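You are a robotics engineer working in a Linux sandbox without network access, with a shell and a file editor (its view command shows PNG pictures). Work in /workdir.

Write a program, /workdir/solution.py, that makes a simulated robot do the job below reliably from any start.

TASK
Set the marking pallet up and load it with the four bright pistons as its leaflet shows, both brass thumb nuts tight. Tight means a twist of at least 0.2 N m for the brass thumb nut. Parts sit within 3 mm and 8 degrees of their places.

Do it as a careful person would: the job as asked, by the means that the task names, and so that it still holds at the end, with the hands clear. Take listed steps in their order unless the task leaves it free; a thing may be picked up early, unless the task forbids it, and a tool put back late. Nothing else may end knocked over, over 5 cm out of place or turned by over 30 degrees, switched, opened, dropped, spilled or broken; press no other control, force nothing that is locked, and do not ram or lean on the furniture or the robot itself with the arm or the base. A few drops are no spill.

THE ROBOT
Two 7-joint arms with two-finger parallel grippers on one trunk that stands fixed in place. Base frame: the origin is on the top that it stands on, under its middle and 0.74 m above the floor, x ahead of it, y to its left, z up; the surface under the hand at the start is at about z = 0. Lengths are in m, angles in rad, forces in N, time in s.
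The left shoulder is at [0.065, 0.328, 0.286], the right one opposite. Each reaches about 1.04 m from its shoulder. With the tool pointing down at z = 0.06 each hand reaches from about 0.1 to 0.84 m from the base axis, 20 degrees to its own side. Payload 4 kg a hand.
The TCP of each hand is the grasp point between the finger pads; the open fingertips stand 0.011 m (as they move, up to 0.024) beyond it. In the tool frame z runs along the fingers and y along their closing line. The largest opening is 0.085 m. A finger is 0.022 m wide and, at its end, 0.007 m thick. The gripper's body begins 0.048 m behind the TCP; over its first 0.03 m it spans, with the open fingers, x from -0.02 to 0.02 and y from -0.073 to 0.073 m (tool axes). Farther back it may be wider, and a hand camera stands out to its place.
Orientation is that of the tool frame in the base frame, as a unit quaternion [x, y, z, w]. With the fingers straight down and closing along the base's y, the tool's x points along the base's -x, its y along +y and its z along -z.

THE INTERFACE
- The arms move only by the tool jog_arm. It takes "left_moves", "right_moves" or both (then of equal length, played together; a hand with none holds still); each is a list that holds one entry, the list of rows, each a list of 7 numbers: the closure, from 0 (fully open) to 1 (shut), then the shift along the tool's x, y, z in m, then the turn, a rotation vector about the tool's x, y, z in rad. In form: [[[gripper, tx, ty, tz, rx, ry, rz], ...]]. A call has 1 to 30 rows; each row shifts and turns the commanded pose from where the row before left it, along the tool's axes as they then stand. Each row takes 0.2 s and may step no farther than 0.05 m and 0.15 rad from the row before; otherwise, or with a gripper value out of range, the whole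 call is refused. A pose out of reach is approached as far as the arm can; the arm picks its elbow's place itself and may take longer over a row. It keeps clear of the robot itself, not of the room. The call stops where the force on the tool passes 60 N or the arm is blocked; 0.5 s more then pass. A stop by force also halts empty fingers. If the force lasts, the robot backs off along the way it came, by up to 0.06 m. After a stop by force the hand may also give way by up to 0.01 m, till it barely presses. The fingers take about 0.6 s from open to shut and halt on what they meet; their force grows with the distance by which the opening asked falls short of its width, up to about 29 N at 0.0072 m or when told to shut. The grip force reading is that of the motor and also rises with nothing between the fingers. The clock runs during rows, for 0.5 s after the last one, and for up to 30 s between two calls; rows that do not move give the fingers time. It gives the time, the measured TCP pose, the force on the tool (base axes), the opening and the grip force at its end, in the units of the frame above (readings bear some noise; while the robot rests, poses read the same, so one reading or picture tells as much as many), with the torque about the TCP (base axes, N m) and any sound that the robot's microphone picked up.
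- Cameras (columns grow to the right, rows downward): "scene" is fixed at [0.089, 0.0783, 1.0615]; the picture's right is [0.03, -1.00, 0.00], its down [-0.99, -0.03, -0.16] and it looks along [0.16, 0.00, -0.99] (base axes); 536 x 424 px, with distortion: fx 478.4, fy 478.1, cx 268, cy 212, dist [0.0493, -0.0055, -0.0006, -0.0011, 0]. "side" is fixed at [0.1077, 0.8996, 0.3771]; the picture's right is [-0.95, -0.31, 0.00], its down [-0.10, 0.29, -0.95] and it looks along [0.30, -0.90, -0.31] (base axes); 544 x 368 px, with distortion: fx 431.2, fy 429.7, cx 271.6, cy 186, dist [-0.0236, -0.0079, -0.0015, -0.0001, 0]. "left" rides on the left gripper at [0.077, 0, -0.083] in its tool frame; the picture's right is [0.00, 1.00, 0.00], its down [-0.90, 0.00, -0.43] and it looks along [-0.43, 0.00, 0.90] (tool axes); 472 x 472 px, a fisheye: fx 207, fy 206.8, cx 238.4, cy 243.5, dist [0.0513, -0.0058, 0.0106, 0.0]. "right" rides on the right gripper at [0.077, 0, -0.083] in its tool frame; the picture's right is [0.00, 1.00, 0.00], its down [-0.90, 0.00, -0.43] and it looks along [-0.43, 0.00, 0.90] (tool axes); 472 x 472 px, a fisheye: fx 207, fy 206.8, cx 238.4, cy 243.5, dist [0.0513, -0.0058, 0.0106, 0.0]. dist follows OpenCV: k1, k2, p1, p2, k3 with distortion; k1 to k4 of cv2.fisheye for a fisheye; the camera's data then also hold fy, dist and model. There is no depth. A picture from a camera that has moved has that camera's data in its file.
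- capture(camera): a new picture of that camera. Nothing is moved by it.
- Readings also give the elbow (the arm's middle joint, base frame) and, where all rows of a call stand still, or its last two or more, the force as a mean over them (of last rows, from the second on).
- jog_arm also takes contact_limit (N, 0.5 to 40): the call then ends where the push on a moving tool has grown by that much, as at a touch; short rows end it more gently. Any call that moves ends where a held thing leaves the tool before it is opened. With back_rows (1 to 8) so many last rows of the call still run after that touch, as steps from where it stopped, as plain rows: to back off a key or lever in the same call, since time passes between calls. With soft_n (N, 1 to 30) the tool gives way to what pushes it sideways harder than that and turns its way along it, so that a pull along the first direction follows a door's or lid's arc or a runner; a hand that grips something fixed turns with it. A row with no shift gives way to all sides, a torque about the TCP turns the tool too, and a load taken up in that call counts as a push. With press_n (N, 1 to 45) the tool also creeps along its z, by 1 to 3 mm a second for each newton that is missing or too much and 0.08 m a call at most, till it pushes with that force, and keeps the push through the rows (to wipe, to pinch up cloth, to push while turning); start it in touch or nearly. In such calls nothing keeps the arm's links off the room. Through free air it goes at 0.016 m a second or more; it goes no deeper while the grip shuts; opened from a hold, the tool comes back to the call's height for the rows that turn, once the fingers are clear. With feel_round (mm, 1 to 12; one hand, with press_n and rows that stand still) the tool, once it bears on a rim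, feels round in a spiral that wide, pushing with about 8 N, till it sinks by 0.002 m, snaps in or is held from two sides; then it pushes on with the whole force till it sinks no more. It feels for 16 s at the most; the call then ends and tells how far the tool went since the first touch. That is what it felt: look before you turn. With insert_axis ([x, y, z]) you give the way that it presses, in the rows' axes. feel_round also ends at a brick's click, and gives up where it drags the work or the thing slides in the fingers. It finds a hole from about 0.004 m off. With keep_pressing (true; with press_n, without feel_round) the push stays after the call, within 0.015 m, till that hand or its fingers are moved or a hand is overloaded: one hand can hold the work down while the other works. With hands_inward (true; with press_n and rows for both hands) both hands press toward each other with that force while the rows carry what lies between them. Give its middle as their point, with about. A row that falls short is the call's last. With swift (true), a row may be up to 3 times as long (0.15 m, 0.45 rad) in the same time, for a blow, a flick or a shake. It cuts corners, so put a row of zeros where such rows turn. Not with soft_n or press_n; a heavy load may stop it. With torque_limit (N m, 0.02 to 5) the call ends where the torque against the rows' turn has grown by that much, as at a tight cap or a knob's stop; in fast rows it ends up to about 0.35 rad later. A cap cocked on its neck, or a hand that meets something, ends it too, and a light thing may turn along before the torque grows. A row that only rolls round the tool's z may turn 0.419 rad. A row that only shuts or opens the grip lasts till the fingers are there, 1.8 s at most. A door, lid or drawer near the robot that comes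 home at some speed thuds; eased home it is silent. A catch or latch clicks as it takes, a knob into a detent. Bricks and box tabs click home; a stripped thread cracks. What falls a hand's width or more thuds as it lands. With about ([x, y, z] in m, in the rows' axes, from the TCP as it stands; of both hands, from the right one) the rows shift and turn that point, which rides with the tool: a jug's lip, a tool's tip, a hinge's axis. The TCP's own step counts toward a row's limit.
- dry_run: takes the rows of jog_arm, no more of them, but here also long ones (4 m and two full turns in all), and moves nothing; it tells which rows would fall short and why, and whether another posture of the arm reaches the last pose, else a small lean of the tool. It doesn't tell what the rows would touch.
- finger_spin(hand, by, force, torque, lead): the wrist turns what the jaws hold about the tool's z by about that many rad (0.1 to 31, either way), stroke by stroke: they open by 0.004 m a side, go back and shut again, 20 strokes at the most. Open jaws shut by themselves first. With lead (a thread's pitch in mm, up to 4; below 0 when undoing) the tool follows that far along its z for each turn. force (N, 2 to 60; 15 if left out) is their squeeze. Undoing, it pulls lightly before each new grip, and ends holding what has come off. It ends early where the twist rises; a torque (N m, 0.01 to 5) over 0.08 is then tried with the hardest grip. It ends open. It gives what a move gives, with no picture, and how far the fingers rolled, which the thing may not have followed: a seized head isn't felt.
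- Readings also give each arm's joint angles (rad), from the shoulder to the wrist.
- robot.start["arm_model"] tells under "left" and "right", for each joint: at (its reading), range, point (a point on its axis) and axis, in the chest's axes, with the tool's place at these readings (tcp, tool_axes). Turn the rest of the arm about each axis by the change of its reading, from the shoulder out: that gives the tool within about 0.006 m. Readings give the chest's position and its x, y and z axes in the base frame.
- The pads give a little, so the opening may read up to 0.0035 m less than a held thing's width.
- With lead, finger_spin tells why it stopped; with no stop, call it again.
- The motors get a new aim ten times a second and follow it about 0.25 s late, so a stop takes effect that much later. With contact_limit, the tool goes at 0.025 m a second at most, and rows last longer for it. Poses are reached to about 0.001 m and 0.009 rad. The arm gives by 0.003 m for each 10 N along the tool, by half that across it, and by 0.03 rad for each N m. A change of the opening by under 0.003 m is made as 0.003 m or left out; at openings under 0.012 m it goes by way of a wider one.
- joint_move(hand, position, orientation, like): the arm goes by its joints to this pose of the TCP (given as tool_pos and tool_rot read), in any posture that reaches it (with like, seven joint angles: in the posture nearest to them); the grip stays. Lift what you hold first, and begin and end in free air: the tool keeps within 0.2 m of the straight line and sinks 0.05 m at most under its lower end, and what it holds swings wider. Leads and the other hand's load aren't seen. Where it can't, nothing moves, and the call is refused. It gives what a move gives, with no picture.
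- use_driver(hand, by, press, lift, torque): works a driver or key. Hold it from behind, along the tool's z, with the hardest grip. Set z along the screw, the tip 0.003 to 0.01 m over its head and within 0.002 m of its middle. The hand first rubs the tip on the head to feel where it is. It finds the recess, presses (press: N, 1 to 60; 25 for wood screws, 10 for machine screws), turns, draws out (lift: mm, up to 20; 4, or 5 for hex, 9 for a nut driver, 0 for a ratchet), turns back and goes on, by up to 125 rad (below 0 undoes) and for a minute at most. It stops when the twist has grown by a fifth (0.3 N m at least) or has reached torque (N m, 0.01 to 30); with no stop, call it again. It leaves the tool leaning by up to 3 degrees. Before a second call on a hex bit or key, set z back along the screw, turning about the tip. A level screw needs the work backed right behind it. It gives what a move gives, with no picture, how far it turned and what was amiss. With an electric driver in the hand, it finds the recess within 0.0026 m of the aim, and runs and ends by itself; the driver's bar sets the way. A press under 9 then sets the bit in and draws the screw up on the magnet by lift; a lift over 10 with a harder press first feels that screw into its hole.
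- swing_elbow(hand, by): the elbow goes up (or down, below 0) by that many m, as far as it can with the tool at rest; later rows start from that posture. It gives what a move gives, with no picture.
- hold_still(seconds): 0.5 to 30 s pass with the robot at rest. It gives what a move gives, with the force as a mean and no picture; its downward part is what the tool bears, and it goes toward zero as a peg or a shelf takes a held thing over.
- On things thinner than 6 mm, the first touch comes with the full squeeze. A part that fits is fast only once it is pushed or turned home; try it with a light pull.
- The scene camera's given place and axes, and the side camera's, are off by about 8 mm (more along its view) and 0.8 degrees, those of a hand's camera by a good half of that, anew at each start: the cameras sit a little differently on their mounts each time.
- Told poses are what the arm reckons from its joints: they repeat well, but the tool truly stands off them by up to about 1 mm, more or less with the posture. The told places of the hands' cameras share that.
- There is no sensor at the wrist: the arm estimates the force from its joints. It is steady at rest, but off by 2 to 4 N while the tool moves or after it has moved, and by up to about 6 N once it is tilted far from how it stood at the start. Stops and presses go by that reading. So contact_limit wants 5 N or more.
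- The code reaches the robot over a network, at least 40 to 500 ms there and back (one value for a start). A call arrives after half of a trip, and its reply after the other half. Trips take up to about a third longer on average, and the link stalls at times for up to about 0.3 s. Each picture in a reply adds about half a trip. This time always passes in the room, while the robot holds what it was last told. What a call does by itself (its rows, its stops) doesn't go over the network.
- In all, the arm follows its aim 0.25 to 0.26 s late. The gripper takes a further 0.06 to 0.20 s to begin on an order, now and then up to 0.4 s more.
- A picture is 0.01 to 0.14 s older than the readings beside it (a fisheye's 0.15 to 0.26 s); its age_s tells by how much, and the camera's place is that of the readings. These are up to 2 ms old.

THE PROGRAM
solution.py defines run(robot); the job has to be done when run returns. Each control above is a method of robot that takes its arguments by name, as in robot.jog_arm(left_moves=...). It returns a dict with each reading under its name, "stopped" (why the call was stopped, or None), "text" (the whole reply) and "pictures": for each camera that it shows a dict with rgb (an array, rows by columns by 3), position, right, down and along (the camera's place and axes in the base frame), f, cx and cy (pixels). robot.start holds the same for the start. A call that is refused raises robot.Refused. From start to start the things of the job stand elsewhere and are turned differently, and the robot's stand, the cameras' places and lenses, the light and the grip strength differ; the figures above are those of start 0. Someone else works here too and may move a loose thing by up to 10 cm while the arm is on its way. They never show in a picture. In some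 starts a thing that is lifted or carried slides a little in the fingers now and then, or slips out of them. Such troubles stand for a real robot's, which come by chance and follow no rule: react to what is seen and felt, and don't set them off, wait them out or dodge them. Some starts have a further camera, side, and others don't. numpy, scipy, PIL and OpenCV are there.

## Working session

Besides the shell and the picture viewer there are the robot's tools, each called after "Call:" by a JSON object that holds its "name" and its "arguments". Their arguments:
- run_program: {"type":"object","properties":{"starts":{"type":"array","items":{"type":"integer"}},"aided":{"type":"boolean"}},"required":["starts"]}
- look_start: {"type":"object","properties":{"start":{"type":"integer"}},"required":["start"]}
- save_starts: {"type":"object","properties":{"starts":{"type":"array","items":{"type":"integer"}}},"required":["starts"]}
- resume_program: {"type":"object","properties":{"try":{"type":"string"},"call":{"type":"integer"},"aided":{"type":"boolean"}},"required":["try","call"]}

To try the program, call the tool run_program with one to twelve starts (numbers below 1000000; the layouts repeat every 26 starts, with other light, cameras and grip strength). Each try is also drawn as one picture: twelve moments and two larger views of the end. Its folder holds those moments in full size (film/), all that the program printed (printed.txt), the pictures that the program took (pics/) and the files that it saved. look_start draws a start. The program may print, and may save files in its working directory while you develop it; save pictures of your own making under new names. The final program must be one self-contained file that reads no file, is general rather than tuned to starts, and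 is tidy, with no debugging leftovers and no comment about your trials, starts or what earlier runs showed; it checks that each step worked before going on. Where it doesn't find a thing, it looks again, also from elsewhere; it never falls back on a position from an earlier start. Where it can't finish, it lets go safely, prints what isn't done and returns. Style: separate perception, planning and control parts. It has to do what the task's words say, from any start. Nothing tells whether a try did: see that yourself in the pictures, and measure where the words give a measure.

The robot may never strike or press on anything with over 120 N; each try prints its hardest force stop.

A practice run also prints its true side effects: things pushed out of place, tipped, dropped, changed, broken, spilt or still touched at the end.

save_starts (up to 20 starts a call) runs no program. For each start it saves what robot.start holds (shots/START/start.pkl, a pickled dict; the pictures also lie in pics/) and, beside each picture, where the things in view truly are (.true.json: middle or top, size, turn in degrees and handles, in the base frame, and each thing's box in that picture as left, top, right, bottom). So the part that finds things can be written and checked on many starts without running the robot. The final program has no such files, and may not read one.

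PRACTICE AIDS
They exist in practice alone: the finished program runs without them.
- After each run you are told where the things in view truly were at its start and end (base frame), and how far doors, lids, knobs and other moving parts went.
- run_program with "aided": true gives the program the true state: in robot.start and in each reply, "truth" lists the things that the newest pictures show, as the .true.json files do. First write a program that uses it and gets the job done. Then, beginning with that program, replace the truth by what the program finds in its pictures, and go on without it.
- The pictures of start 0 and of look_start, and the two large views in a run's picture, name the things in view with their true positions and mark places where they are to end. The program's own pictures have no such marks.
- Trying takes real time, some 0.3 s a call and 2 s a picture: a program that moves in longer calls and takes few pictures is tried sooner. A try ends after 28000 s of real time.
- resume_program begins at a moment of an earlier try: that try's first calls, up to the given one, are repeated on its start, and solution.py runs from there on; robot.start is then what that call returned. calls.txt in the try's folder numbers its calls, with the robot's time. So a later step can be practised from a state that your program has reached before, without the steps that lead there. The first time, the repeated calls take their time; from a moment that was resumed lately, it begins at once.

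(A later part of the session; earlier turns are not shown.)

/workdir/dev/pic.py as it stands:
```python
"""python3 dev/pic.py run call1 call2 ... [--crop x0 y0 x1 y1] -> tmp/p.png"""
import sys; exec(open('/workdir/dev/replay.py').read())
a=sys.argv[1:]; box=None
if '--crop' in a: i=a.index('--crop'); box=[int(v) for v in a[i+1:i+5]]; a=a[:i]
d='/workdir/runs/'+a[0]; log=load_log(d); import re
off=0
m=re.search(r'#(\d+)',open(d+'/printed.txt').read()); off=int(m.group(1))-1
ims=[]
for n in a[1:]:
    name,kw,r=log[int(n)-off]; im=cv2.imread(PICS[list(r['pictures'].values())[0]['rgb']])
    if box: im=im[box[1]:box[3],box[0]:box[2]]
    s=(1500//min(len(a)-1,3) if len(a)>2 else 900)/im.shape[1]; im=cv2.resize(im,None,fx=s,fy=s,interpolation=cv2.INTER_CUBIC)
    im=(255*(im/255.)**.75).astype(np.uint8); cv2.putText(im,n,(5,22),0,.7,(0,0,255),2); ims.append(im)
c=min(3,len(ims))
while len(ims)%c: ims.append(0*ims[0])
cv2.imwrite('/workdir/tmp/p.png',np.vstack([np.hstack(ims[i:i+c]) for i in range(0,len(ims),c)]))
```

```bash
cd /workdir && sed -n 1552,1660p runs/036_start104/printed.txt | cut -c1-230
```

```text
== STATE 1053 thumb nut
== PICK thumb nut (471.6 372.0 20.0) yaw 2.4 tilt 0.0 sc 0.91 gr 0.87 S left cost 0.5 pitch 0 grip 0 goal 0.6s
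  #1054 l joint  [471.4 372.6 120.2] e F[ 1.6  0.6 -0.7] op 85.1 t 2444 
  #1055 l jog_a  [471.4 372.5 120.1] e[-0.2  0.5 -0.7] F[ 1.7  0.6 -0.6] op 52.4 t 2445 
  #1056 capture
     focus thumb nut (471.6 371.7 20.0) yaw 2.1 tilt 0.0 sc 0.80 gr 0.91 S d [ 0.  -0.3 -0. ] r [-0.  -0.  -0.3]
  #1057 l jog_a  [471.4 371.3 120.3] e[-0.2 -0.4 -0.5] F[ 1.4  0.9 -0.8] op 52.4 t 2446 
  #1058 l jog_a {'contact_limit': 9} [471.6 371.4  50.1] e[-0.  -0.3 -0.7] F[ 1.5  0.6 -1.6] op 52.4 t 2450 
  #1059 capture
     focus thumb nut (471.6 372.5 20.0) yaw 2.1 tilt 0.0 sc 0.91 gr 0.62 S d [-0.   0.9  0. ] r [ 0. -0.  0.]
  #1060 l jog_a  [471.7 371.4  50.3] e[ 0.1 -0.3 -0.5] F[ 1.6  0.5 -1.6] op 28.1 t 2452 
  #1061 l jog_a  [471.6 372.3 150. ] e[-0.   0.6 -0.8] F[ 0.5 -1.  -1.5] op 0.0 t 2454 stopped in row 7: the held thing left the tool; the commanded pose is now the measured one
the thumb nut slipped out of the fingers
== STATE 1061 thumb nut
  #1062 l joint  [432.7 439.  136.9] e F[ 2.2 -1.5  0.5] op 0.0 t 2456 
  #1063 l jog_a  [432.8 439.1 137. ] e[-0.3  0.1  0. ] F[ 2.3 -1.5  0.5] op 85.1 t 2457 
  #1064 capture
     + thumb nut (480.4 381.3 41.0) yaw -27.1 tilt 128.4 sc 0.69 gr 0.91 L
== PICK thumb nut (470.7 316.1 20.0) yaw 3.0 tilt 0.0 sc 0.90 gr 0.97 S left cost 0.4 pitch 0 grip 0 goal 0.2s
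  #1065 l joint  [471.3 315.6 120.3] e F[ 1.4  0.7 -0.5] op 85.1 t 2460 
  #1066 l jog_a  [470.7 316.1 120.6] e[ 0.  -0.  -0.2] F[ 1.5  0.2 -0.5] op 52.4 t 2461 
  #1067 capture
     focus thumb nut (470.9 316.2 20.0) yaw 4.2 tilt 0.0 sc 0.92 gr 0.92 S d [0.2 0.1 0. ] r [ 0.  -0.   1.2]
  #1068 l jog_a  [470.7 316.  120.6] e[-0.2 -0.2 -0.2] F[ 1.6  0.2 -0.5] op 52.4 t 2462 
  #1069 l jog_a {'contact_limit': 9} [470.7 315.9  50.2] e[-0.2 -0.3 -0.6] F[ 0.4 -0.9 -1.2] op 52.4 t 2466 
  #1070 capture
     focus thumb nut (470.8 316.2 20.0) yaw 5.3 tilt 0.0 sc 0.95 gr 0.62 S d [-0.  0.  0.] r [ 0.  -0.   1.1]
  #1071 l jog_a  [471.  315.8  50.9] e[ 0.1 -0.4  0.1] F[ 0.  -0.6  0.5] op 25.8 t 2467 
  #1072 l jog_a  [470.6 316.2 151.4] e[-0.3  0.   0.6] F[ 1.3  1.5 -1.3] op 25.8 t 2469 
  #1073 l jog_a {'contact_limit': 12} [443.3 275.5 139.8] e[0.2 0.1 0.1] F[ 3.2  0.5 -0.7] op 0.0 t 2472 stopped in row 2: the held thing left the tool; the commanded pose is now the measured one
== DROP thumb nut (446.8 278.2 109.9) yaw 9.9 tilt 8.5
  #1074 l jog_a  [443.1 275.4 139.8] e[-0.2 -0.1  0. ] F[ 2.8  0.4 -0.9] op 6.1 t 2473 
  #1075 l jog_a  [443.  275.4 139.7] e[-0.3 -0.1 -0.1] F[ 2.8  0.4 -0.8] op 0.0 t 2474 
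the thumb nut slipped out of the fingers
== STATE 1075 thumb nut
  #1076 l joint  [368.2 255.3 136.9] e F[ 0.5  0.7 -0.7] op 0.0 t 2478 
  #1077 l jog_a  [368.6 255.3 136.9] e[-0.  -0.2 -0.1] F[0.8 0.8 0. ] op 84.7 t 2479 
  #1078 capture
     + thumb nut (483.6 308.6 20.0) yaw -0.0 tilt 0.0 sc 0.78 gr 0.95 S
== PICK thumb nut (483.6 308.6 20.0) yaw -0.0 tilt 0.0 sc 0.78 gr 0.95 S left cost 0.4 pitch 0 grip 0 goal 0.2s
  #1079 l joint  [483.3 308.8 120.9] e F[ 3.9 -0.8  1.1] op 84.7 t 2484 
  #1080 l jog_a  [483.4 308.6 121. ] e[-0.2  0.   0.2] F[ 3.6 -0.9  1. ] op 52.8 t 2485 
  #1081 capture
     focus thumb nut (485.6 309.1 20.0) yaw -1.0 tilt 0.0 sc 0.75 gr 0.91 S d [1.9 0.5 0. ] r [-0.  -0.  -0.9]
  #1082 l jog_a  [485.5 308.8 121.1] e[-0.1 -0.3  0.3] F[ 3.4 -0.5  1.2] op 52.8 t 2486 
  #1083 l jog_a {'contact_limit': 9} [485.4 308.9  50.2] e[-0.2 -0.2 -0.6] F[ 2.1 -1.2 -1.1] op 52.8 t 2490 
  #1084 capture
     focus thumb nut (485.6 309.6 20.0) yaw -0.6 tilt 0.0 sc 0.63 gr 0.62 S d [0.  0.5 0. ] r [-0.  -0.   0.4]
  #1085 l jog_a  [485.3 308.9  50.2] e[-0.3 -0.2 -0.6] F[ 2.2 -1.3 -0.8] op 28.1 t 2491 
  #1086 l jog_a  [485.8 309.6 150.6] e[ 0.2  0.5 -0.2] F[ 1.4  0.6 -2.6] op 28.1 t 2493 
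== PUT (342.2 153.5 73.5) yaw -1.5 tilt 0.0 cost 0.3
  #1087 l joint  [341.8 153.5 150.1] e F[ 2.2 -2.1 -1. ] op 28.1 t 2496 
  #1088 l jog_a  [342.2 153.7 150. ] e[-0.2  0.2 -0.2] F[ 2.2 -2.1 -1.1] op 28.1 t 2496 
  #1089 capture
     held sup 0.67 n 83 shift [-0.6 -0.2  6.3] rot [-0.1  0.6 -0. ]
     pallet sup 0.88 n 389 d [ 0.3 -0.3  0.5] r [-0.1 -0.  -0. ]
  #1090 l jog_a  [343.4 152.9 149.9] e[ 0.5  0.2 -0.3] F[ 1.8 -1.6 -0.6] op 28.1 t 2497 
  #1091 l jog_a {'contact_limit': 12} [343.3 152.7 133.4] e[ 0.4  0.  -0.1] F[ 2.7 -0.5 -0.1] op 28.1 t 2499 
  #1092 capture
     held sup 0.71 n 91 shift [-0.1  0.6  0.1] rot [-0.1  0.1 -0. ]
     pallet sup 0.88 n 369 d [ 0.2 -0.1  0.8] r [-0.1 -0.  -0. ]
  #1093 l jog_a  [343.4 152.6 128.4] e[ 0.2 -0.4 -0.2] F[ 2.2 -0.4 -0.8] op 28.1 t 2500 
  #1094 l jog_a {'contact_limit': 8} [343.2 153.  115.3] e[-0.   0.   0.2] F[ 2.3  1.2 -0.4] op 28.1 t 2502 
  #1095 l jog_a  [343.2 153.1 115.1] e[-0.   0.1  0. ] F[2.4 1.  0.2] op 35.7 t 2503 
  #1096 l jog_a  [342.8 153.  165.3] e[-0.4  0.   0.2] F[ 1.4  0.8 -1.3] op 35.7 t 2505 
  #1097 capture
     seated thumb nut (343.5 152.7 80.1) yaw -1.4 tilt 0.0 sc 0.50 gr 0.90 S vs release d [ 1.4 -0.7 -0.4] r [ 0.  0. -0.] vs goal d [0.7 1.4 6.6] r [-0.  0. -0.]
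     focus thumb nut (344.1 152.3 73.5) yaw -91.0 tilt 0.0 sc 0.81 gr 0.88 S d [ 0.6 -0.3 -6.6] r [  0.   -0.  -89.6]
  #1098 l jog_a  [342.9 153.  165.2] e[-0.3  0.   0.1] F[ 1.5  0.9 -1.4] op 35.7 t 2506 
== STATE 1098 thumb nut
== INSPECT
  #1099 l joint  [417.4 -32.5 153.9] e F[ 1.   0.5 -0.5] op 35.7 t 2513 
  #1100 l jog_a  [417.4 -32.4 153.9] e[-0.1 -0.2 -0.4] F[ 1.   0.4 -0.6] op 85.1 t 2515 
  #1101 capture
  #1102 l joint  [417.6 163.5 154.6] e F[ 1.2 -0.7 -1.1] op 85.1 t 2517 
  #1103 l jog_a  [417.8 163.  154.2] e[ 0.3 -0.  -0.1] F[ 1.2 -0.6 -1.2] op 85.1 t 2518 
  #1104 capture
     pallet sup 0.89 n 467 d [-0.  -0.1  0.4] r [-0.1 -0.1  0. ]
     pallet sup 0.82 n 384 d [-0.1  0.4  0.2] r [ 0.1 -0.   0.1]
== SPIN lean 0 cost 0.2
== SPIN lean 0 cost 1.4
  #1105 l joint  [341.8 153.4 154.1] e F[ 2.5  0.7 -1.8] op 85.1 t 2520 
  #1106 l jog_a  [341.9 153.4 154.1] e[-0.3 -0.  -0.2] F[ 2.5  0.7 -2. ] op 45.2 t 2521 
  #1107 l jog_a {'contact_limit': 9} [341.8 153.6 110.6] e[-0.4  0.2 -0.7] F[ 3.2 -1.3 -1.7] op 45.2 t 2523 
  #1108 l finge {'by': 15.0, 'force': 15, 'torque': 0.32000000000000006, 'lead': 1.25} [343.  154.4 109.4] e F[ 2.6  0.2 -0.9] op 23.9 t 2592 fingers rolled: 14.992 | strokes: 6
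  #1109 l jog_a  [343.  154.4 109.4] e[0. 0. 0.] F[ 2.6  0.2 -0.8] op 44.1 t 2593 
  #1110 l jog_a {'contact_limit': 9} [342.  153.2 108.1] e[-0.2 -0.2 -0.2] F[ 2.9  0.4 -1. ] op 44.1 t 2594 
  #1111 l finge {'by': 15.0, 'force': 15, 'torque': 0.32000000000000006, 'lead': 1.25} [341.9 154.5 108.9] e F[ 1.   0.4 -1.3] op 23.6 t 2654 fingers rolled: 14.661 | strokes: 6
  #1112 l jog_a  [341.9 154.5 108.8] e[ 0.   0.  -0.1] F[ 1.   0.4 -1.2] op 44.8 t 2655 
  #1113 l jog_a {'contact_limit': 9} [342.3 153.4 105.5] e[ 0.1 -0.   0.2] F[ 1.7  0.3 -0.7] op 44.8 t 2656 
  #1114 l finge {'by': 15.0, 'force': 15, 'torque': 0.32000000000000006, 'lead': 1.25} [341.3 153.6 109.3] e F[ 0.6  1.  -1.3] op 14.8 t 2687 fingers rolled: 3.142 | strokes: 2 | stopped: the grip shut on nothing
  #1115 l jog_a  [341.3 153.6 109.2] e[ 0.   0.  -0.1] F[ 0.6  0.7 -1.5] op 44.1 t 2688 
  #1116 l jog_a {'contact_limit': 9} [342.1 153.7 105.4] e[-0.1  0.3  0.1] F[ 1.  -0.4 -1.6] op 44.1 t 2689 
  #1117 l finge {'by': 15.0, 'force': 15, 'torque': 0.32000000000000006, 'lead': 1.25} [342.  154.5 104.4] e F[ 0.9  0.7 -1.1] op 39.1 t 2750 fingers rolled: 14.992 | strokes: 6
  #1118 l jog_a  [342.  154.5 104.4] e[0. 0. 0.] F[ 0.8  0.7 -1.1] op 44.1 t 2751 
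  #1119 l jog_a {'contact_limit': 9} [342.3 153.3 105.6] e[ 0.1 -0.1  0.3] F[ 0.9  0.8 -1.5] op 44.1 t 2752 
  #1120 l finge {'by': 15.0, 'force': 15, 'torque': 0.32000000000000006, 'lead': 1.25} [341.1 155.3 105.9] e F[-0.3 -0.7 -1. ] op 39.1 t 2822 fingers rolled: 14.992 | strokes: 6
  #1121 l jog_a  [341.1 155.3 105.9] e[0. 0. 0.] F[-0.3 -0.7 -0.9] op 44.1 t 2823 
  #1122 l jog_a {'contact_limit': 9} [342.5 154.3 104.9] e[ 0.3  0.9 -0.4] F[-0.2 -0.2 -0.6] op 44.1 t 2824 
  #1123 l finge {'by': 15.0, 'force': 15, 'torque': 0.32000000000000006, 'lead': 1.25} [341.9 155.1 104.2] e F[ 1.6 -0.9 -2.2] op 39.1 t 2884 fingers rolled: 13.963 | strokes: 5
  #1124 l jog_a  [341.9 155.1 104.2] e[0. 0. 0.] F[ 1.7 -0.9 -2.2] op 44.1 t 2885 
  #1125 l jog_a  [342.2 155.3 153.8] e[ 0.3  0.2 -0.4] F[ 1.3 -0.4 -2.5] op 44.1 t 2886 
  #1126 capture
     seated thumb nut (342.3 155.2 73.1) yaw -91.0 tilt 0.1 sc 0.57 gr 0.88 S vs release d [-1.8  0.1 -0.4] r [0.1 0.  0. ] vs goal d [-1.8  0.1 -0.4] r [0.1 0.  0. ]
     focus thumb nut (341.9 156.4 73.5) yaw -90.2 tilt 0.0 sc 0.81 gr 0.83 S d [-3.4 -0.6  0. ] r [ 0.   0.  -0.1]
a thumb nut is not tight yet
== STATE 1126 thumb nut
== INSPECT
  #1127 l joint  [330.8  93.1 176. ] e F[ 2.5 -0.9  0. ] op 44.1 t 2889 
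```

```bash
cd /workdir && cat src/30_parts.py && python3 dev/pic.py 036_start104 1070 1084 1089 1097 1126 1104
```

```text
# ======================================================================================
# Models of the parts (sizes in mm; a part's origin is the middle of the face it seats on)
# ======================================================================================


class Mark:
    """A circle on a face; the named colour layer is higher inside it (sign 1) or outside (-1)."""

    def __init__(self, diameter, centre, layer="shade", sign=1, normal=Z, spacing=2.0):
        self.layer, self.sign, self.normal = layer, sign, np.asarray(normal, float)
        self.points, self.tangents = circle(
            diameter * MM / 2, np.array(centre) * MM, self.normal, spacing * MM)


class Model:
    """A thing as the cameras see it: (colour, solid) pairs, the most striking first, and marks.

    It is spotted by its first colour, unless another is named. Its bulk takes up room but has
    edges too faint to be looked for.
    """

    def __init__(self, paints, marks=(), spacing=1.5, bulk=Solid(), colour=None):
        self.paints, self.marks, self.spacing, self.bulk = paints, list(marks), spacing * MM, bulk
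        self.colour, self.blob = colour or paints[0][0], paints[0][1]
        painted = joined(solid for _, solid in paints)
        self.solid, self.creases = bulk + painted, painted.creases(self.spacing)
        self.hull = self.solid.hull().reshape(-1, 3)
        self.middle = self.blob.centre[0]
        self.radius = norm(self.hull - self.middle).max()
        self.blob_radius = norm(self.blob.hull() - self.middle).max()


@dataclass(eq=False)
class Grip:
    """Two faces that the pads can squeeze. Its frame lies midway between them, with y across."""

    frame: np.ndarray
    width: float
    length: float    # along its x; 0 if the part is round there
    height: float
    cost: float = 0.0
    pitches: tuple = (0, 8, 15, 22, 30, 40, 50, 60, 72, 90, 110, 122, 135, 155, 180)

    @property
    def centre(self):
        return self.frame[:3, 3]


def by_sides(width, length, low, high, yaw=0.0, **options):
    frame = flat_pose(0, 0, (low + high) / 2 * MM, math.radians(yaw))
    return [Grip(frame, width * MM, length * MM, (high - low) * MM, **options)]


def by_handle(width, length, low, high):
    """A flat handle is best held by its faces, but can be by its edges too."""
    return by_sides(width, length, low, high) + by_sides(length, width, low, high, 90, cost=3.0)


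def by_ends(low, high, length, height, yaw=0.0, radius=0.0, pitches=(0,)):
    """A part that lies along something may leave room for the fingers only at its ends, or at a rim."""
    frames = (flat_pose(0, 0, (low + high) / 2 * MM, math.radians(yaw))
              @ pose(matrix=turn(X, [-np.pi / 2, np.pi / 2])) @ pose(radius * MM * Z))
    return [Grip(frame, (high - low) * MM, length * MM, height * MM, 6.0, pitches) for frame in frames]


@dataclass(eq=False)
class Kind:
    """A kind of part: how it looks and lies, where it is gripped and where it belongs."""

    name: str
    model: Model
    symmetry: int    # how many turns about its z look alike; 0 for any
    grips: list      # the usual one first
    goals: list      # its places, in the pallet's axes
    entry: float     # how far above its place it meets what takes it
    leans: tuple = ()            # the tilts at which it can lie, nearly upright
    falls: tuple = (90,)         # and fallen over
    proud: float = 0.0           # how far above its place it comes to rest when it is let down
    looks: tuple = ()            # how it looks lying and overturned, if that differs

    @property
    def width(self):
        return self.grips[0].width

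    @property
    def is_round(self):
        return self.grips[0].length == 0

    @property
    def attitudes(self):
        """Its tilts, in groups within which one model shows it."""
        falls = [(tilt,) for tilt in self.falls] if self.looks else [self.falls] * bool(self.falls)
        return [(0,) + self.leans] + falls

    def look(self, tilt):
        return (self.model, *self.looks)[round(2 * tilt / np.pi)] if self.looks else self.model

    def twin(self, frame, near, any_turn=False):
        """A pose turned about its own axis, as far as that makes no difference, to be near another."""
        yaw = yaw_of(inverse(frame) @ near)
        if self.symmetry and not any_turn:
            yaw -= wrap(yaw, 2 * np.pi / self.symmetry)
        return frame @ flat_pose(0, 0, 0, yaw)

    def mismatch(self, a, b, any_turn=False):
        """Distance and angle between two poses of this kind, but for its symmetry."""
        middle = pose(self.model.middle)
        return gap(self.twin(a, b, any_turn) @ middle, b @ middle)


PALLET_TOP, KIT_TOP = 0.018, 0.020
SEATS = {"blue": [(-40, -40), (40, 40)], "red": [(40, -40), (-40, 40)]}
PIN_HOLES = [(x, y) for y in (-82, 82) for x in (-40, 40)]
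STUDS = [(-88, 0), (88, 0)]
SOCKET = (86, -84)
STUD_HEIGHT, TAB_HEIGHT, CROWN_HEIGHT, SLEEVE_HEIGHT, MASK_HEIGHT = 72, 6, 52, 52.5, 3
TAB_HOLE = (0, -42, TAB_HEIGHT - 0.2)
THREAD_PITCH, TIGHT = 1.25, 0.2
GROOVES = np.array([0.646, 0.75, 0.854])    # on a piston, as shares of its height
TIPPING = 60                                # the tilt from which a spigot still rights itself


def places(points, height):
    """Upright poses on the pallet, each with its -y toward the pallet's nearer long side."""
    return [flat_pose(x * MM, y * MM, height * MM, np.pi if y > 0 else 0.0) for x, y in points]


def socket(x, y):
    return "shade", block((x - 15.3, x + 15.3), (y - 6.35, y + 6.35), (0, 11.7))


def kit_model():
    pegs = joined(rod(8, (0, 20), x, -74.9) for x in (24.3, 72.3)) + joined(rod(8, (0, 12), x, -122.5) for x in (16, 72))
    return Model([("paper", block((-98, 98), (-145, 145), (-20, 0))), socket(-55.6, -95)], spacing=8, bulk=pegs)


def pallet_model():
    marks = [Mark(6.4, (x, y, 0)) for x, y in PIN_HOLES]
    for colour, hole in (("blue", 14.4), ("red", 11.4)):
        for x, y in SEATS[colour]:
            marks += [Mark(37.6, (x, y, 0.4), colour, spacing=3), Mark(hole, (x, y, 0), spacing=3),
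                      Mark(24.1, (x, y, 0.4), colour, -1, spacing=3)]
    return Model([("grey", block((-106, 106), (-100.2, 100.2), (-0.1, 0))), socket(*SOCKET),
                  (None, joined(rod(7.8, (0, STUD_HEIGHT - 1.3), x, y) for x, y in STUDS))], marks, 4,
                 bulk=block((-106, 106), (-100.2, 100.2), (-18, -0.1)))


def spigot(colour, disc, height, step, blade, width, stub):
    body = (rod(disc, (0, height - 0.2)) + rod(step, (height - 0.2, height + 4.8))
            + block((-blade / 2, blade / 2), (-width / 2, width / 2), (height + 4.8, height + 17.9))
            + block((-8.75, 8.75), (-50.8, -15), (0, TAB_HEIGHT - 0.2)))
    model = Model([(colour, body), (None, rod(stub, (-10, 0)))], [Mark(6.4, TAB_HOLE, None)])
    grips = by_handle(width + 0.3, blade, height + 6.8, height + 17)
    for yaw in (45, 90, 135):
        grips += by_ends(0, height + 4.8, 16, 6, yaw, step / 2 - 3, (0, 22))
    for yaw in (45, 68, 90, 112, 135):
        grips += by_sides(disc, 0, 0, height, yaw, cost=6.0, pitches=(72, 90, 110, 122, 135, 155, 180))
    return Kind(colour + " spigot", model, 1, grips, places(SEATS[colour], 0), 0.010,
                leans=(13, 24, 35), falls=(TIPPING, 100, 160, 180))


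def piston(name, colour, diameter, height):
    """Standing, its side mirrors the bench and only its upper end is silver; lying, all of it is."""
    scale, body = diameter / 52, rod(diameter - 0.55, (0, height - 0.1))
    crown, skirt = (rod(diameter - 0.55, (low, low + 0.1)) for low in (height - 0.1, -0.1))
    bowl, hollow = Mark(27.5 * scale, (0, 0, height), None), Mark(diameter - 6, (0, 0, -0.1), normal=-Z, spacing=4)
    bores = [Mark(14 * scale, (0, side * 24 * scale, 19.5 * scale), normal=side * Y) for side in (-1, 1)]
    model = Model([("silver", crown), (None, body)], [bowl] + bores)
    looks = Model([("silver", body)], [bowl]), Model([("silver", skirt), (None, body)], [hollow])
    grips = (by_sides(diameter, 0, height - 17, height - 1) + by_sides(diameter, 0, 1, height - 17, cost=3.0)
             + by_ends(0, height, 20, 26))
    return Kind(name + " piston", model, 2, grips, places(SEATS[colour], CROWN_HEIGHT - height), 0.018,
                falls=(90, 180), looks=looks)


def mask_plate():
    holes = [(44, SEATS["blue"]), (36, SEATS["red"]), (9, STUDS)]
    marks = [Mark(size, (x, y, MASK_HEIGHT), "slate", -1, spacing=3) for size, spots in holes for x, y in spots]
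    model = Model([("yellow", block((-20, 20), (-5.8, 5.8), (MASK_HEIGHT, 25))),
                   ("slate", block((-102, 102), (-72, 72), (0, MASK_HEIGHT)))], marks, 3)
    return Kind("mask plate", model, 2, by_handle(12, 40, 7, 24), places([(0, 0)], SLEEVE_HEIGHT),
                (STUD_HEIGHT - SLEEVE_HEIGHT) * MM, leans=(8, 18), falls=())


PALLET, KIT = pallet_model(), kit_model()
LEAFLET_SLOPE = pose(4.5 * MM * Z, turn(Y, math.radians(30)))
LEAFLET = Model([("paper", block((0, 3), (-210, 210), (0, 312)).moved(LEAFLET_SLOPE))], spacing=10)
LEAFLET_STAND = block((-2, 160), (-215, 215), (-3, 315)).moved(LEAFLET_SLOPE)

BLUE_SPIGOT = spigot("blue", 52.9, 6, 44.3, 30, 14.5, 14)
RED_SPIGOT = spigot("red", 44.7, 13, 37.4, 24.7, 12.1, 11)
PIN = Kind("index pin", Model([("yellow", rod(13.7, (0.2, 15.8))),
                               (None, rod(5.6, (-15, 0.2)) + rod(3, (-16, -15)))], spacing=1.0),
           0, by_sides(14, 0, 4, 15.5) + by_ends(-16, 16, 6, 8), places(PIN_HOLES, TAB_HEIGHT), 0.016,
           falls=(70, 90, 180))
WIDE_PISTON = piston("wide", "blue", 52, 46)
NARROW_PISTON = piston("narrow", "red", 44, 39)
KEY = Kind("key", Model([("green", block((-11.7, 11.7), (-3, 3), (0, 39.5)))]),
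           2, by_handle(6, 23.4, 22, 37) + by_sides(23.4, 6, 1, 22, 90, cost=6.0) + by_ends(0, 39.5, 20, 6),
           places([SOCKET], 0), 0.012)
SLEEVE = Kind("spacer sleeve",
              Model([("slate", rod(17.6, (0, SLEEVE_HEIGHT)))], [Mark(8.9, (0, 0, SLEEVE_HEIGHT))], colour="dark"),
              0, by_sides(17.4, 0, 33, 52) + by_sides(17.4, 0, 1, 33, cost=3.0) + by_ends(0, SLEEVE_HEIGHT, 14, 14),
              places(STUDS, 0), STUD_HEIGHT * MM)
MASK = mask_plate()
NUT = Kind("thumb nut", Model([("yellow", rod(26.4, (6.3, 17))), (None, rod(14, (0, 6.3)))],
                              [Mark(8, (0, 0, 17)), Mark(8, (0, 0, 0), normal=-Z)]),
           0, by_sides(26.4, 0, 7, 16.5) + by_ends(0, 17, 12, 14), places(STUDS, SLEEVE_HEIGHT + MASK_HEIGHT),
           (STUD_HEIGHT - SLEEVE_HEIGHT - MASK_HEIGHT) * MM, falls=(45, 90, 180), proud=0.007)
SPIGOTS, PISTONS, SLENDER = (BLUE_SPIGOT, RED_SPIGOT), (WIDE_PISTON, NARROW_PISTON), (PIN, KEY, SLEEVE)
STEPS = (BLUE_SPIGOT, RED_SPIGOT, PIN, WIDE_PISTON, NARROW_PISTON, KEY, SLEEVE, MASK, NUT)
```

View /workdir/tmp/p.png

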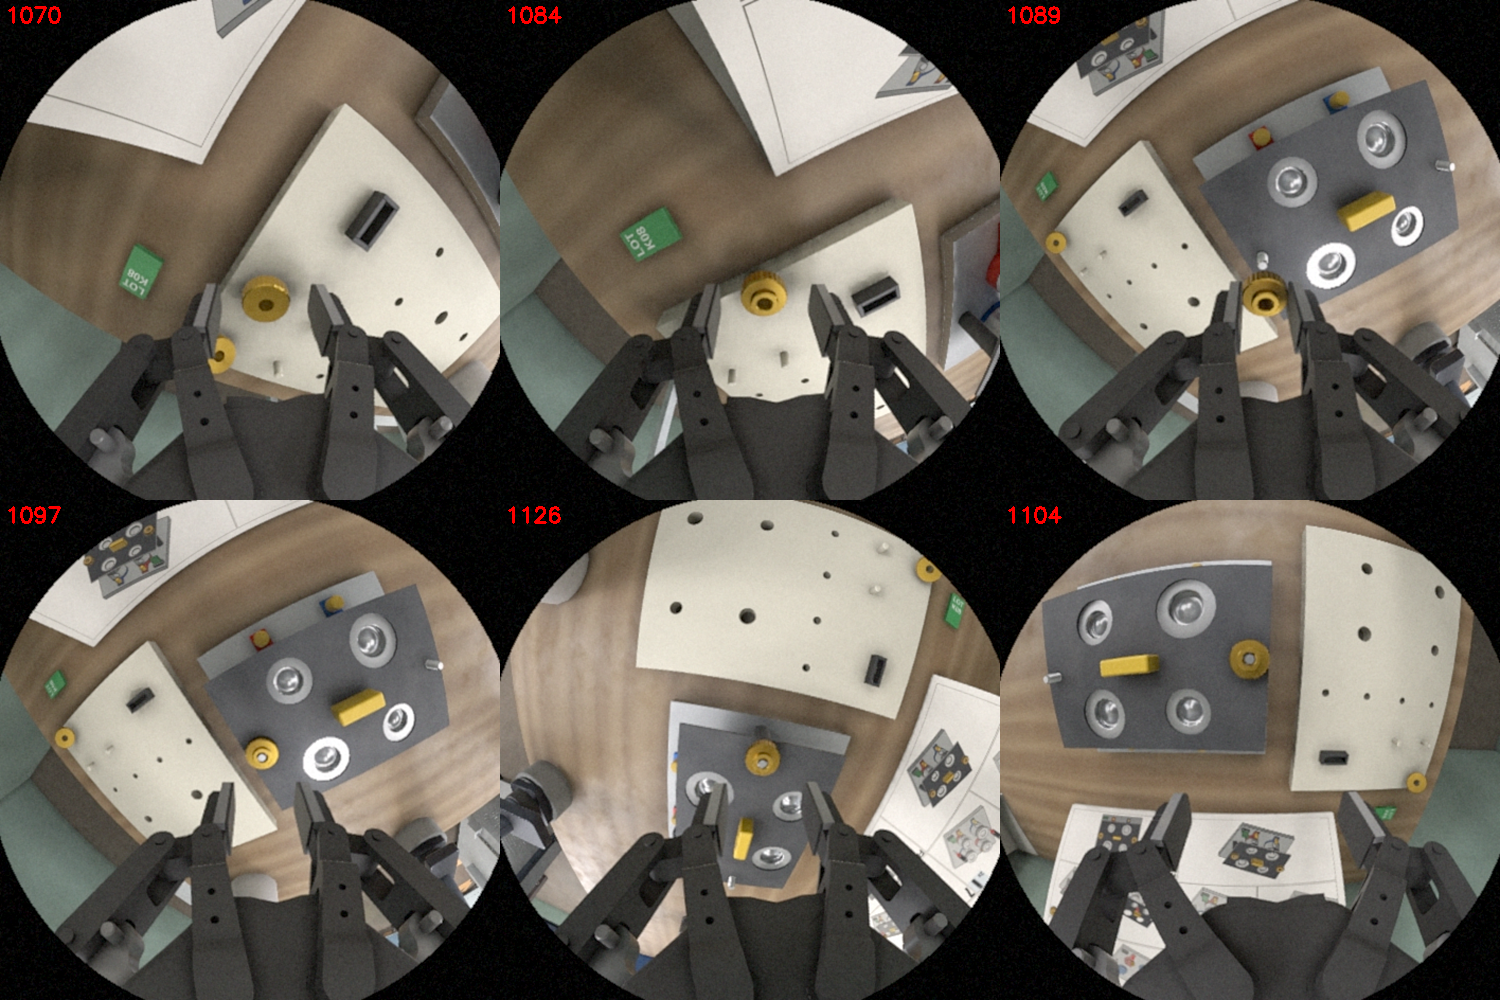

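```bash
cd /workdir && cat src/55_detect.py
```

```text
# ======================================================================================
# Perception: the loose parts
# ======================================================================================

SEATED, STEADY, LEANING = (0.6, 0.6, 0.4, 0.3, 0.3, 3), (6, 6, 0.6, 0.7, 0.7, 10), (6, 6, 6, 9, 9, 9)
LIKELY, FAIR, SURE, CERTAIN = 0.5, 0.56, 0.65, 0.8
FAINT = 0.2    # allowed for a piston, which hardly stands out against the pallet
STAMP, SLACK, FALLEN = 30, 7, 0.7


@dataclass(eq=False)
class Part:
    """A part as last seen.

    since is the first picture that can show it lying like this, grain the size of a pixel on it,
    edges how many of them were in sight, and bore how plainly a piston's pin bore was seen.
    """

    kind: Kind
    frame: np.ndarray
    spread: tuple
    score: float = 0.0
    since: int = 0
    grain: float = 1.0
    goal: np.ndarray = None
    edges: float = 0.0
    bore: float = 0.0

    @property
    def model(self):
        return self.kind.look(tilt_of(self.frame))

    @property
    def middle(self):
        return apply(self.frame, self.model.middle)

    @property
    def fallen(self):
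        return tilt_of(self.frame) > FALLEN

    @property
    def trusted(self):
        """A fallen part has so many ways to match that it counts only when seen from near."""
        return (self.goal is not None or self.score > SURE and self.grain < 1.2 * MM
                or self.score > CERTAIN and not self.fallen)

    @property
    def solid(self):
        return self.kind.model.solid.moved(self.frame)


def resting_turns(kind, tilts):
    """The ways in which a kind can lie at the given tilts, as far as its outline tells them apart."""
    yaws = np.radians(np.arange(0, 360, 15))
    rolls = [0.0] if kind.is_round else np.radians(np.arange(0, 360 / kind.symmetry, 45))
    turns = []
    for tilt in tilts:
        if tilt % 180:
            turns += [turn(Z, yaws) @ turn(X, math.radians(tilt)) @ turn(Z, roll) for roll in rolls]
        else:
            own = yaws[:1] if kind.is_round else yaws[:len(yaws) // kind.symmetry]
            turns.append(turn(Z, own) @ turn(X, math.radians(tilt)))
    return np.concatenate(turns)


def resting_poses(model, turns, view, ray, level):
    """Poses in which a model, turned in the given ways, rests on a level with its coloured middle on a ray."""
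    heights = level - (turns[:, 2] @ model.hull.T).min(axis=1)
    in_hole = (turns[:, 2, 2] > 0.999) & (heights > level + MM) & (level > 0)
    turns = np.concatenate([turns, turns[in_hole]])
    heights = np.concatenate([heights, np.full(in_hole.sum(), level)])
    middles = turns @ model.middle
    points = view.eye + ray * ((heights + middles[:, 2] - view.eye[2]) / ray[2])[:, None]
    return pose(points - middles, turns)


def match_outlines(view, model, frames, blockers, lookalikes):
    """Slides the outline of each pose over the model's colour; gives scores and shifted poses."""
    middles = apply(frames, [model.middle])[:, 0]
    along, reach = unit(middles[0] - view.eye), np.median(norm(middles - view.eye))
    across = swing(-Z, along)[:, :2].T
    cell = model.blob_radius / (STAMP / 2 - 3.5)
    steps = (np.arange(STAMP + 2 * SLACK) - (STAMP - 1) / 2 - SLACK) * cell
    cells = view.eye + reach * along + steps[:, None, None] * across[1] + steps[:, None] * across[0]
    known = view.sees(cells) & (blockers.entry(view.eye, cells) > 1)
    known &= np.isinf(lookalikes.entry(view.eye, cells))
    member = view.sample(view.layer(model.colour), view.project(cells)) * known
    rays = apply(frames, model.blob.hull().reshape(-1, 3)) - view.eye
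    corners = (rays @ across.T) * (reach / cell / (rays @ along))[..., None] + (STAMP - 1) / 2
    stamps = np.zeros((len(frames), 2, STAMP, STAMP), np.uint8)
    for (inside, band), pieces in zip(stamps, np.round(corners * 16).astype(np.int32).reshape(len(frames), -1, 32, 2)):
        for points in pieces:
            middle = points.mean(axis=0)
            points = points - 7 * unit(points - middle)
            cv2.fillConvexPoly(inside, cv2.convexHull(points.astype(np.int32)), 1, cv2.LINE_8, 4)
        band[:] = cv2.dilate(inside, np.ones((5, 5), np.uint8)) - inside
    stamps = stamps.reshape(-1, STAMP * STAMP).astype(np.float32)
    windows = np.lib.stride_tricks.sliding_window_view(np.float32([member, known]), (STAMP, STAMP), (1, 2))
    coloured, seen = np.moveaxis((stamps @ windows.reshape(-1, STAMP * STAMP).T).reshape(len(stamps), 2, -1), 1, 0)
    share = coloured / np.maximum(seen, 0.75 * stamps.sum(axis=1)[:, None] + 1)
    scores = share[0::2] - share[1::2]
    rows, columns = np.divmod(scores.argmax(axis=1), 2 * SLACK + 1)
    rays = along * reach + cell * np.stack([columns - SLACK, rows - SLACK], axis=-1) @ across
    found = view.eye + rays * ((middles[:, 2] - view.eye[2]) / rays[:, 2])[:, None]
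    return scores.max(axis=1), shifted(frames, found - middles)


def best_outlines(kind, scores, frames, count):
    """The best matching poses that differ from each other."""
    chosen = []
    for i in np.argsort(-scores)[:60]:
        if len(chosen) == count or scores[i] < max(0.35, scores.max() - 0.2):
            break
        turns = [kind.mismatch(frames[i], other, kind.is_round)[1] for _, other in chosen]
        heights = [abs(frames[i, 2, 3] - other[2, 3]) for _, other in chosen]
        if all(angle > 0.35 or height > 8 * MM for angle, height in zip(turns, heights)):
            chosen.append((scores[i], frames[i]))
    return chosen


def shaft_support(frame, view, blockers):
    """How plainly the edges of a pin's shaft show."""
    edges = find_edges(view, PIN.model, frame, blockers, 1.5)
    on_shaft = apply(inverse(frame), edges.points)[:, 2] < -MM
    return edges.hits()[on_shaft].sum() / (on_shaft.sum() + 3)


def wrong_end(kind, frame, view, blockers):
    """How plainly a pin's shaft or a spigot's stub shows at the end where this pose has none."""
    flipped = frame @ pose(2 * kind.model.middle, turn(X, np.pi))
    if kind is PIN:
        own, other = (shaft_support(either, view, blockers) for either in (frame, flipped))
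        return ramp(other - max(own, 0.3 if abs(frame[2, 2]) < 0.5 else LIKELY), 0, 0.14)
    if kind not in SPIGOTS or apply(inverse(frame), view.eye)[2] < 0:
        return 0.0
    points = apply(flipped, kind.model.paints[1][1].grown(-3 * MM).hull()[0])
    clear = view.sees(points) & (blockers.entry(view.eye, points) > 1)
    clear &= np.isfinite(kind.model.blob.moved(frame).grown(-2 * MM).entry(view.eye, points))
    bare = 1 - view.sample(view.layer(kind.model.colour), view.project(points))
    return ramp(np.sum(bare * clear) / len(points), 0.25, 0.55)


def side_darkness(kind, frame, sights):
    """How dark the side of a standing piston is; where it is hardly in sight, that is left in doubt."""
    ring, values = circle(kind.width / 2, 0 * Z, Z, 3 * MM)[0], [np.full(6, 0.57)]
    middles = apply(frame, np.outer([0.2, 0.35, 0.5, 0.65], kind.model.middle))
    for view, blockers in sights:
        facing = ring[np.sum(unit(view.eye - frame[:3, 3] - ring) * unit(ring), axis=1) > 0.25]
        points = (middles[:, None] + facing).reshape(-1, 3)
        points = points[view.sees(points) & (blockers.entry(view.eye, points) > 1)]
        values.append(view.sample(view.layer("dark"), view.project(points)))
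    return np.concatenate(values).mean()


def piston_score(kind, frame, sights, score, on_mask):
    """The score of a piston's edges, weighed by what tells its ends apart.

    Another job's pistons stand upside down and are dark; this job's look so only where they mirror the mask plate.
    """
    model = kind.look(tilt_of(frame))
    if model is kind.looks[0]:
        depth = max(groove_depth(kind, frame, *sight) for sight in sights)
        too_far = ramp(sights[0][0].pixel_size(frame[:3, 3]) / MM, 1.15, 1.4)
        return score * max(0.9 * too_far, ramp(depth, 0.01, 0.03)) + 0.35 * ramp(depth, 0.01, 0.06)
    other, flipped = kind.look(np.pi - tilt_of(frame)), frame @ pose(kind.model.middle, turn(X, np.pi))
    lead = max((rim_support(model, frame, *sight) - rim_support(other, flipped, *sight) for sight in sights), key=abs)
    if model is kind.model:
        return score * ramp(lead, -0.05, 0.3)
    return score * ramp(lead, -0.1, 0.1) * (on_mask or ramp(side_darkness(kind, frame, sights), 0.7, 0.45))


def rim_support(model, frame, view, blockers):
    """How plainly the upper end of a standing piston shows the rim of its bowl, or of its hollow skirt."""
    edges = find_edges(view, model, frame, blockers, 1.5)
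    on_rim = norm(edges.points - apply(frame, model.middle)) < 0.95 * model.blob_radius
    on_rim &= np.abs(apply(inverse(frame), edges.points)[:, 2] - model.middle[2]) < MM
    return edges.hits()[on_rim].sum() / (on_rim.sum() + 3)


def groove_depth(kind, frame, view, blockers):
    """How much darker than their neighbourhood a lying piston's ring grooves are; that tells its ends apart."""
    height = kind.model.middle[2]
    ring = circle(kind.width / 2, 0 * Z, Z, 2 * MM)[0]
    ring = ring[unit(view.eye - apply(frame, ring)) @ frame[:3, :3] * unit(ring) @ np.ones(3) > 0.4]
    heights = np.linspace(-1.5, 1.5, 7)[:, None, None] * MM + (GROOVES[:, None] + [-0.052, 0, 0.052]) * height
    points = apply(frame, ring + heights[..., None, None] * Z)
    clear = (view.sees(points) & (blockers.entry(view.eye, points) > 1)).all(axis=2)
    below, on, above = np.moveaxis(view.sample(view.layer("shade"), view.project(points)), 2, 0)
    depth = np.clip(on - np.maximum(below, above), -0.2, 0.2)
    return np.max(np.sum(depth * clear, axis=(1, 2)) / (np.sum(clear, axis=(1, 2)) + 5))


def bore_angle(kind, frame, sights):
    """The turn about a piston's axis that lays its pin bore on the darkest spot of its side."""
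    mark = kind.model.marks[-1]
    centre = mark.points.mean(axis=0)
    rim = (mark.points - centre)[np.abs(mark.points - centre)[:, 2] < 4 * MM]
    inside, beside = centre + np.vstack([0.6 * rim, 0.25 * rim]), centre + rim * [1.45, 1, 1]
    angles = np.radians(np.arange(0, 360, 2.0))
    turned_frames = frame @ pose(matrix=turn(Z, angles))
    evidence = np.zeros(len(angles))
    for view, blockers in sights:
        points = [apply(turned_frames, p) for p in (inside, beside)]
        dark, light = (view.sample(view.layer("shade"), view.project(p)).mean(axis=1) for p in points)
        middles = points[0].mean(axis=1)
        facing = np.sum(unit(view.eye - middles) * turned_frames[:, :3, 1], axis=1)
        clear = (view.sees(points[1]) & (blockers.entry(view.eye, points[1]) > 1)).all(axis=1)
        size = np.clip(facing * 5 * MM / view.pixel_size(middles) - 0.5, 0, 3)
        evidence += clear * size * (np.minimum(dark - light, 1.2) - 0.25)
    evidence = ndimage.gaussian_filter1d(evidence.reshape(2, -1).sum(axis=0), 1.5, mode="wrap")
    return wrap(angles[np.argmax(evidence)], np.pi), evidence.max()


def label_contrast(frame, view):
    """How much lighter the key's visible face is at its top, where the lettering is, than at its foot."""
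    side = math.copysign(3, (view.eye - frame[:3, 3]) @ frame[:3, 1])
    halves = [np.stack(np.meshgrid(np.arange(-8, 9), side, np.arange(low, low + 13)), axis=-1) for low in (4, 23)]
    foot, top = (view.sample(view.layer("shade"), view.project(apply(frame, h * MM))).mean() for h in halves)
    return foot - top
```

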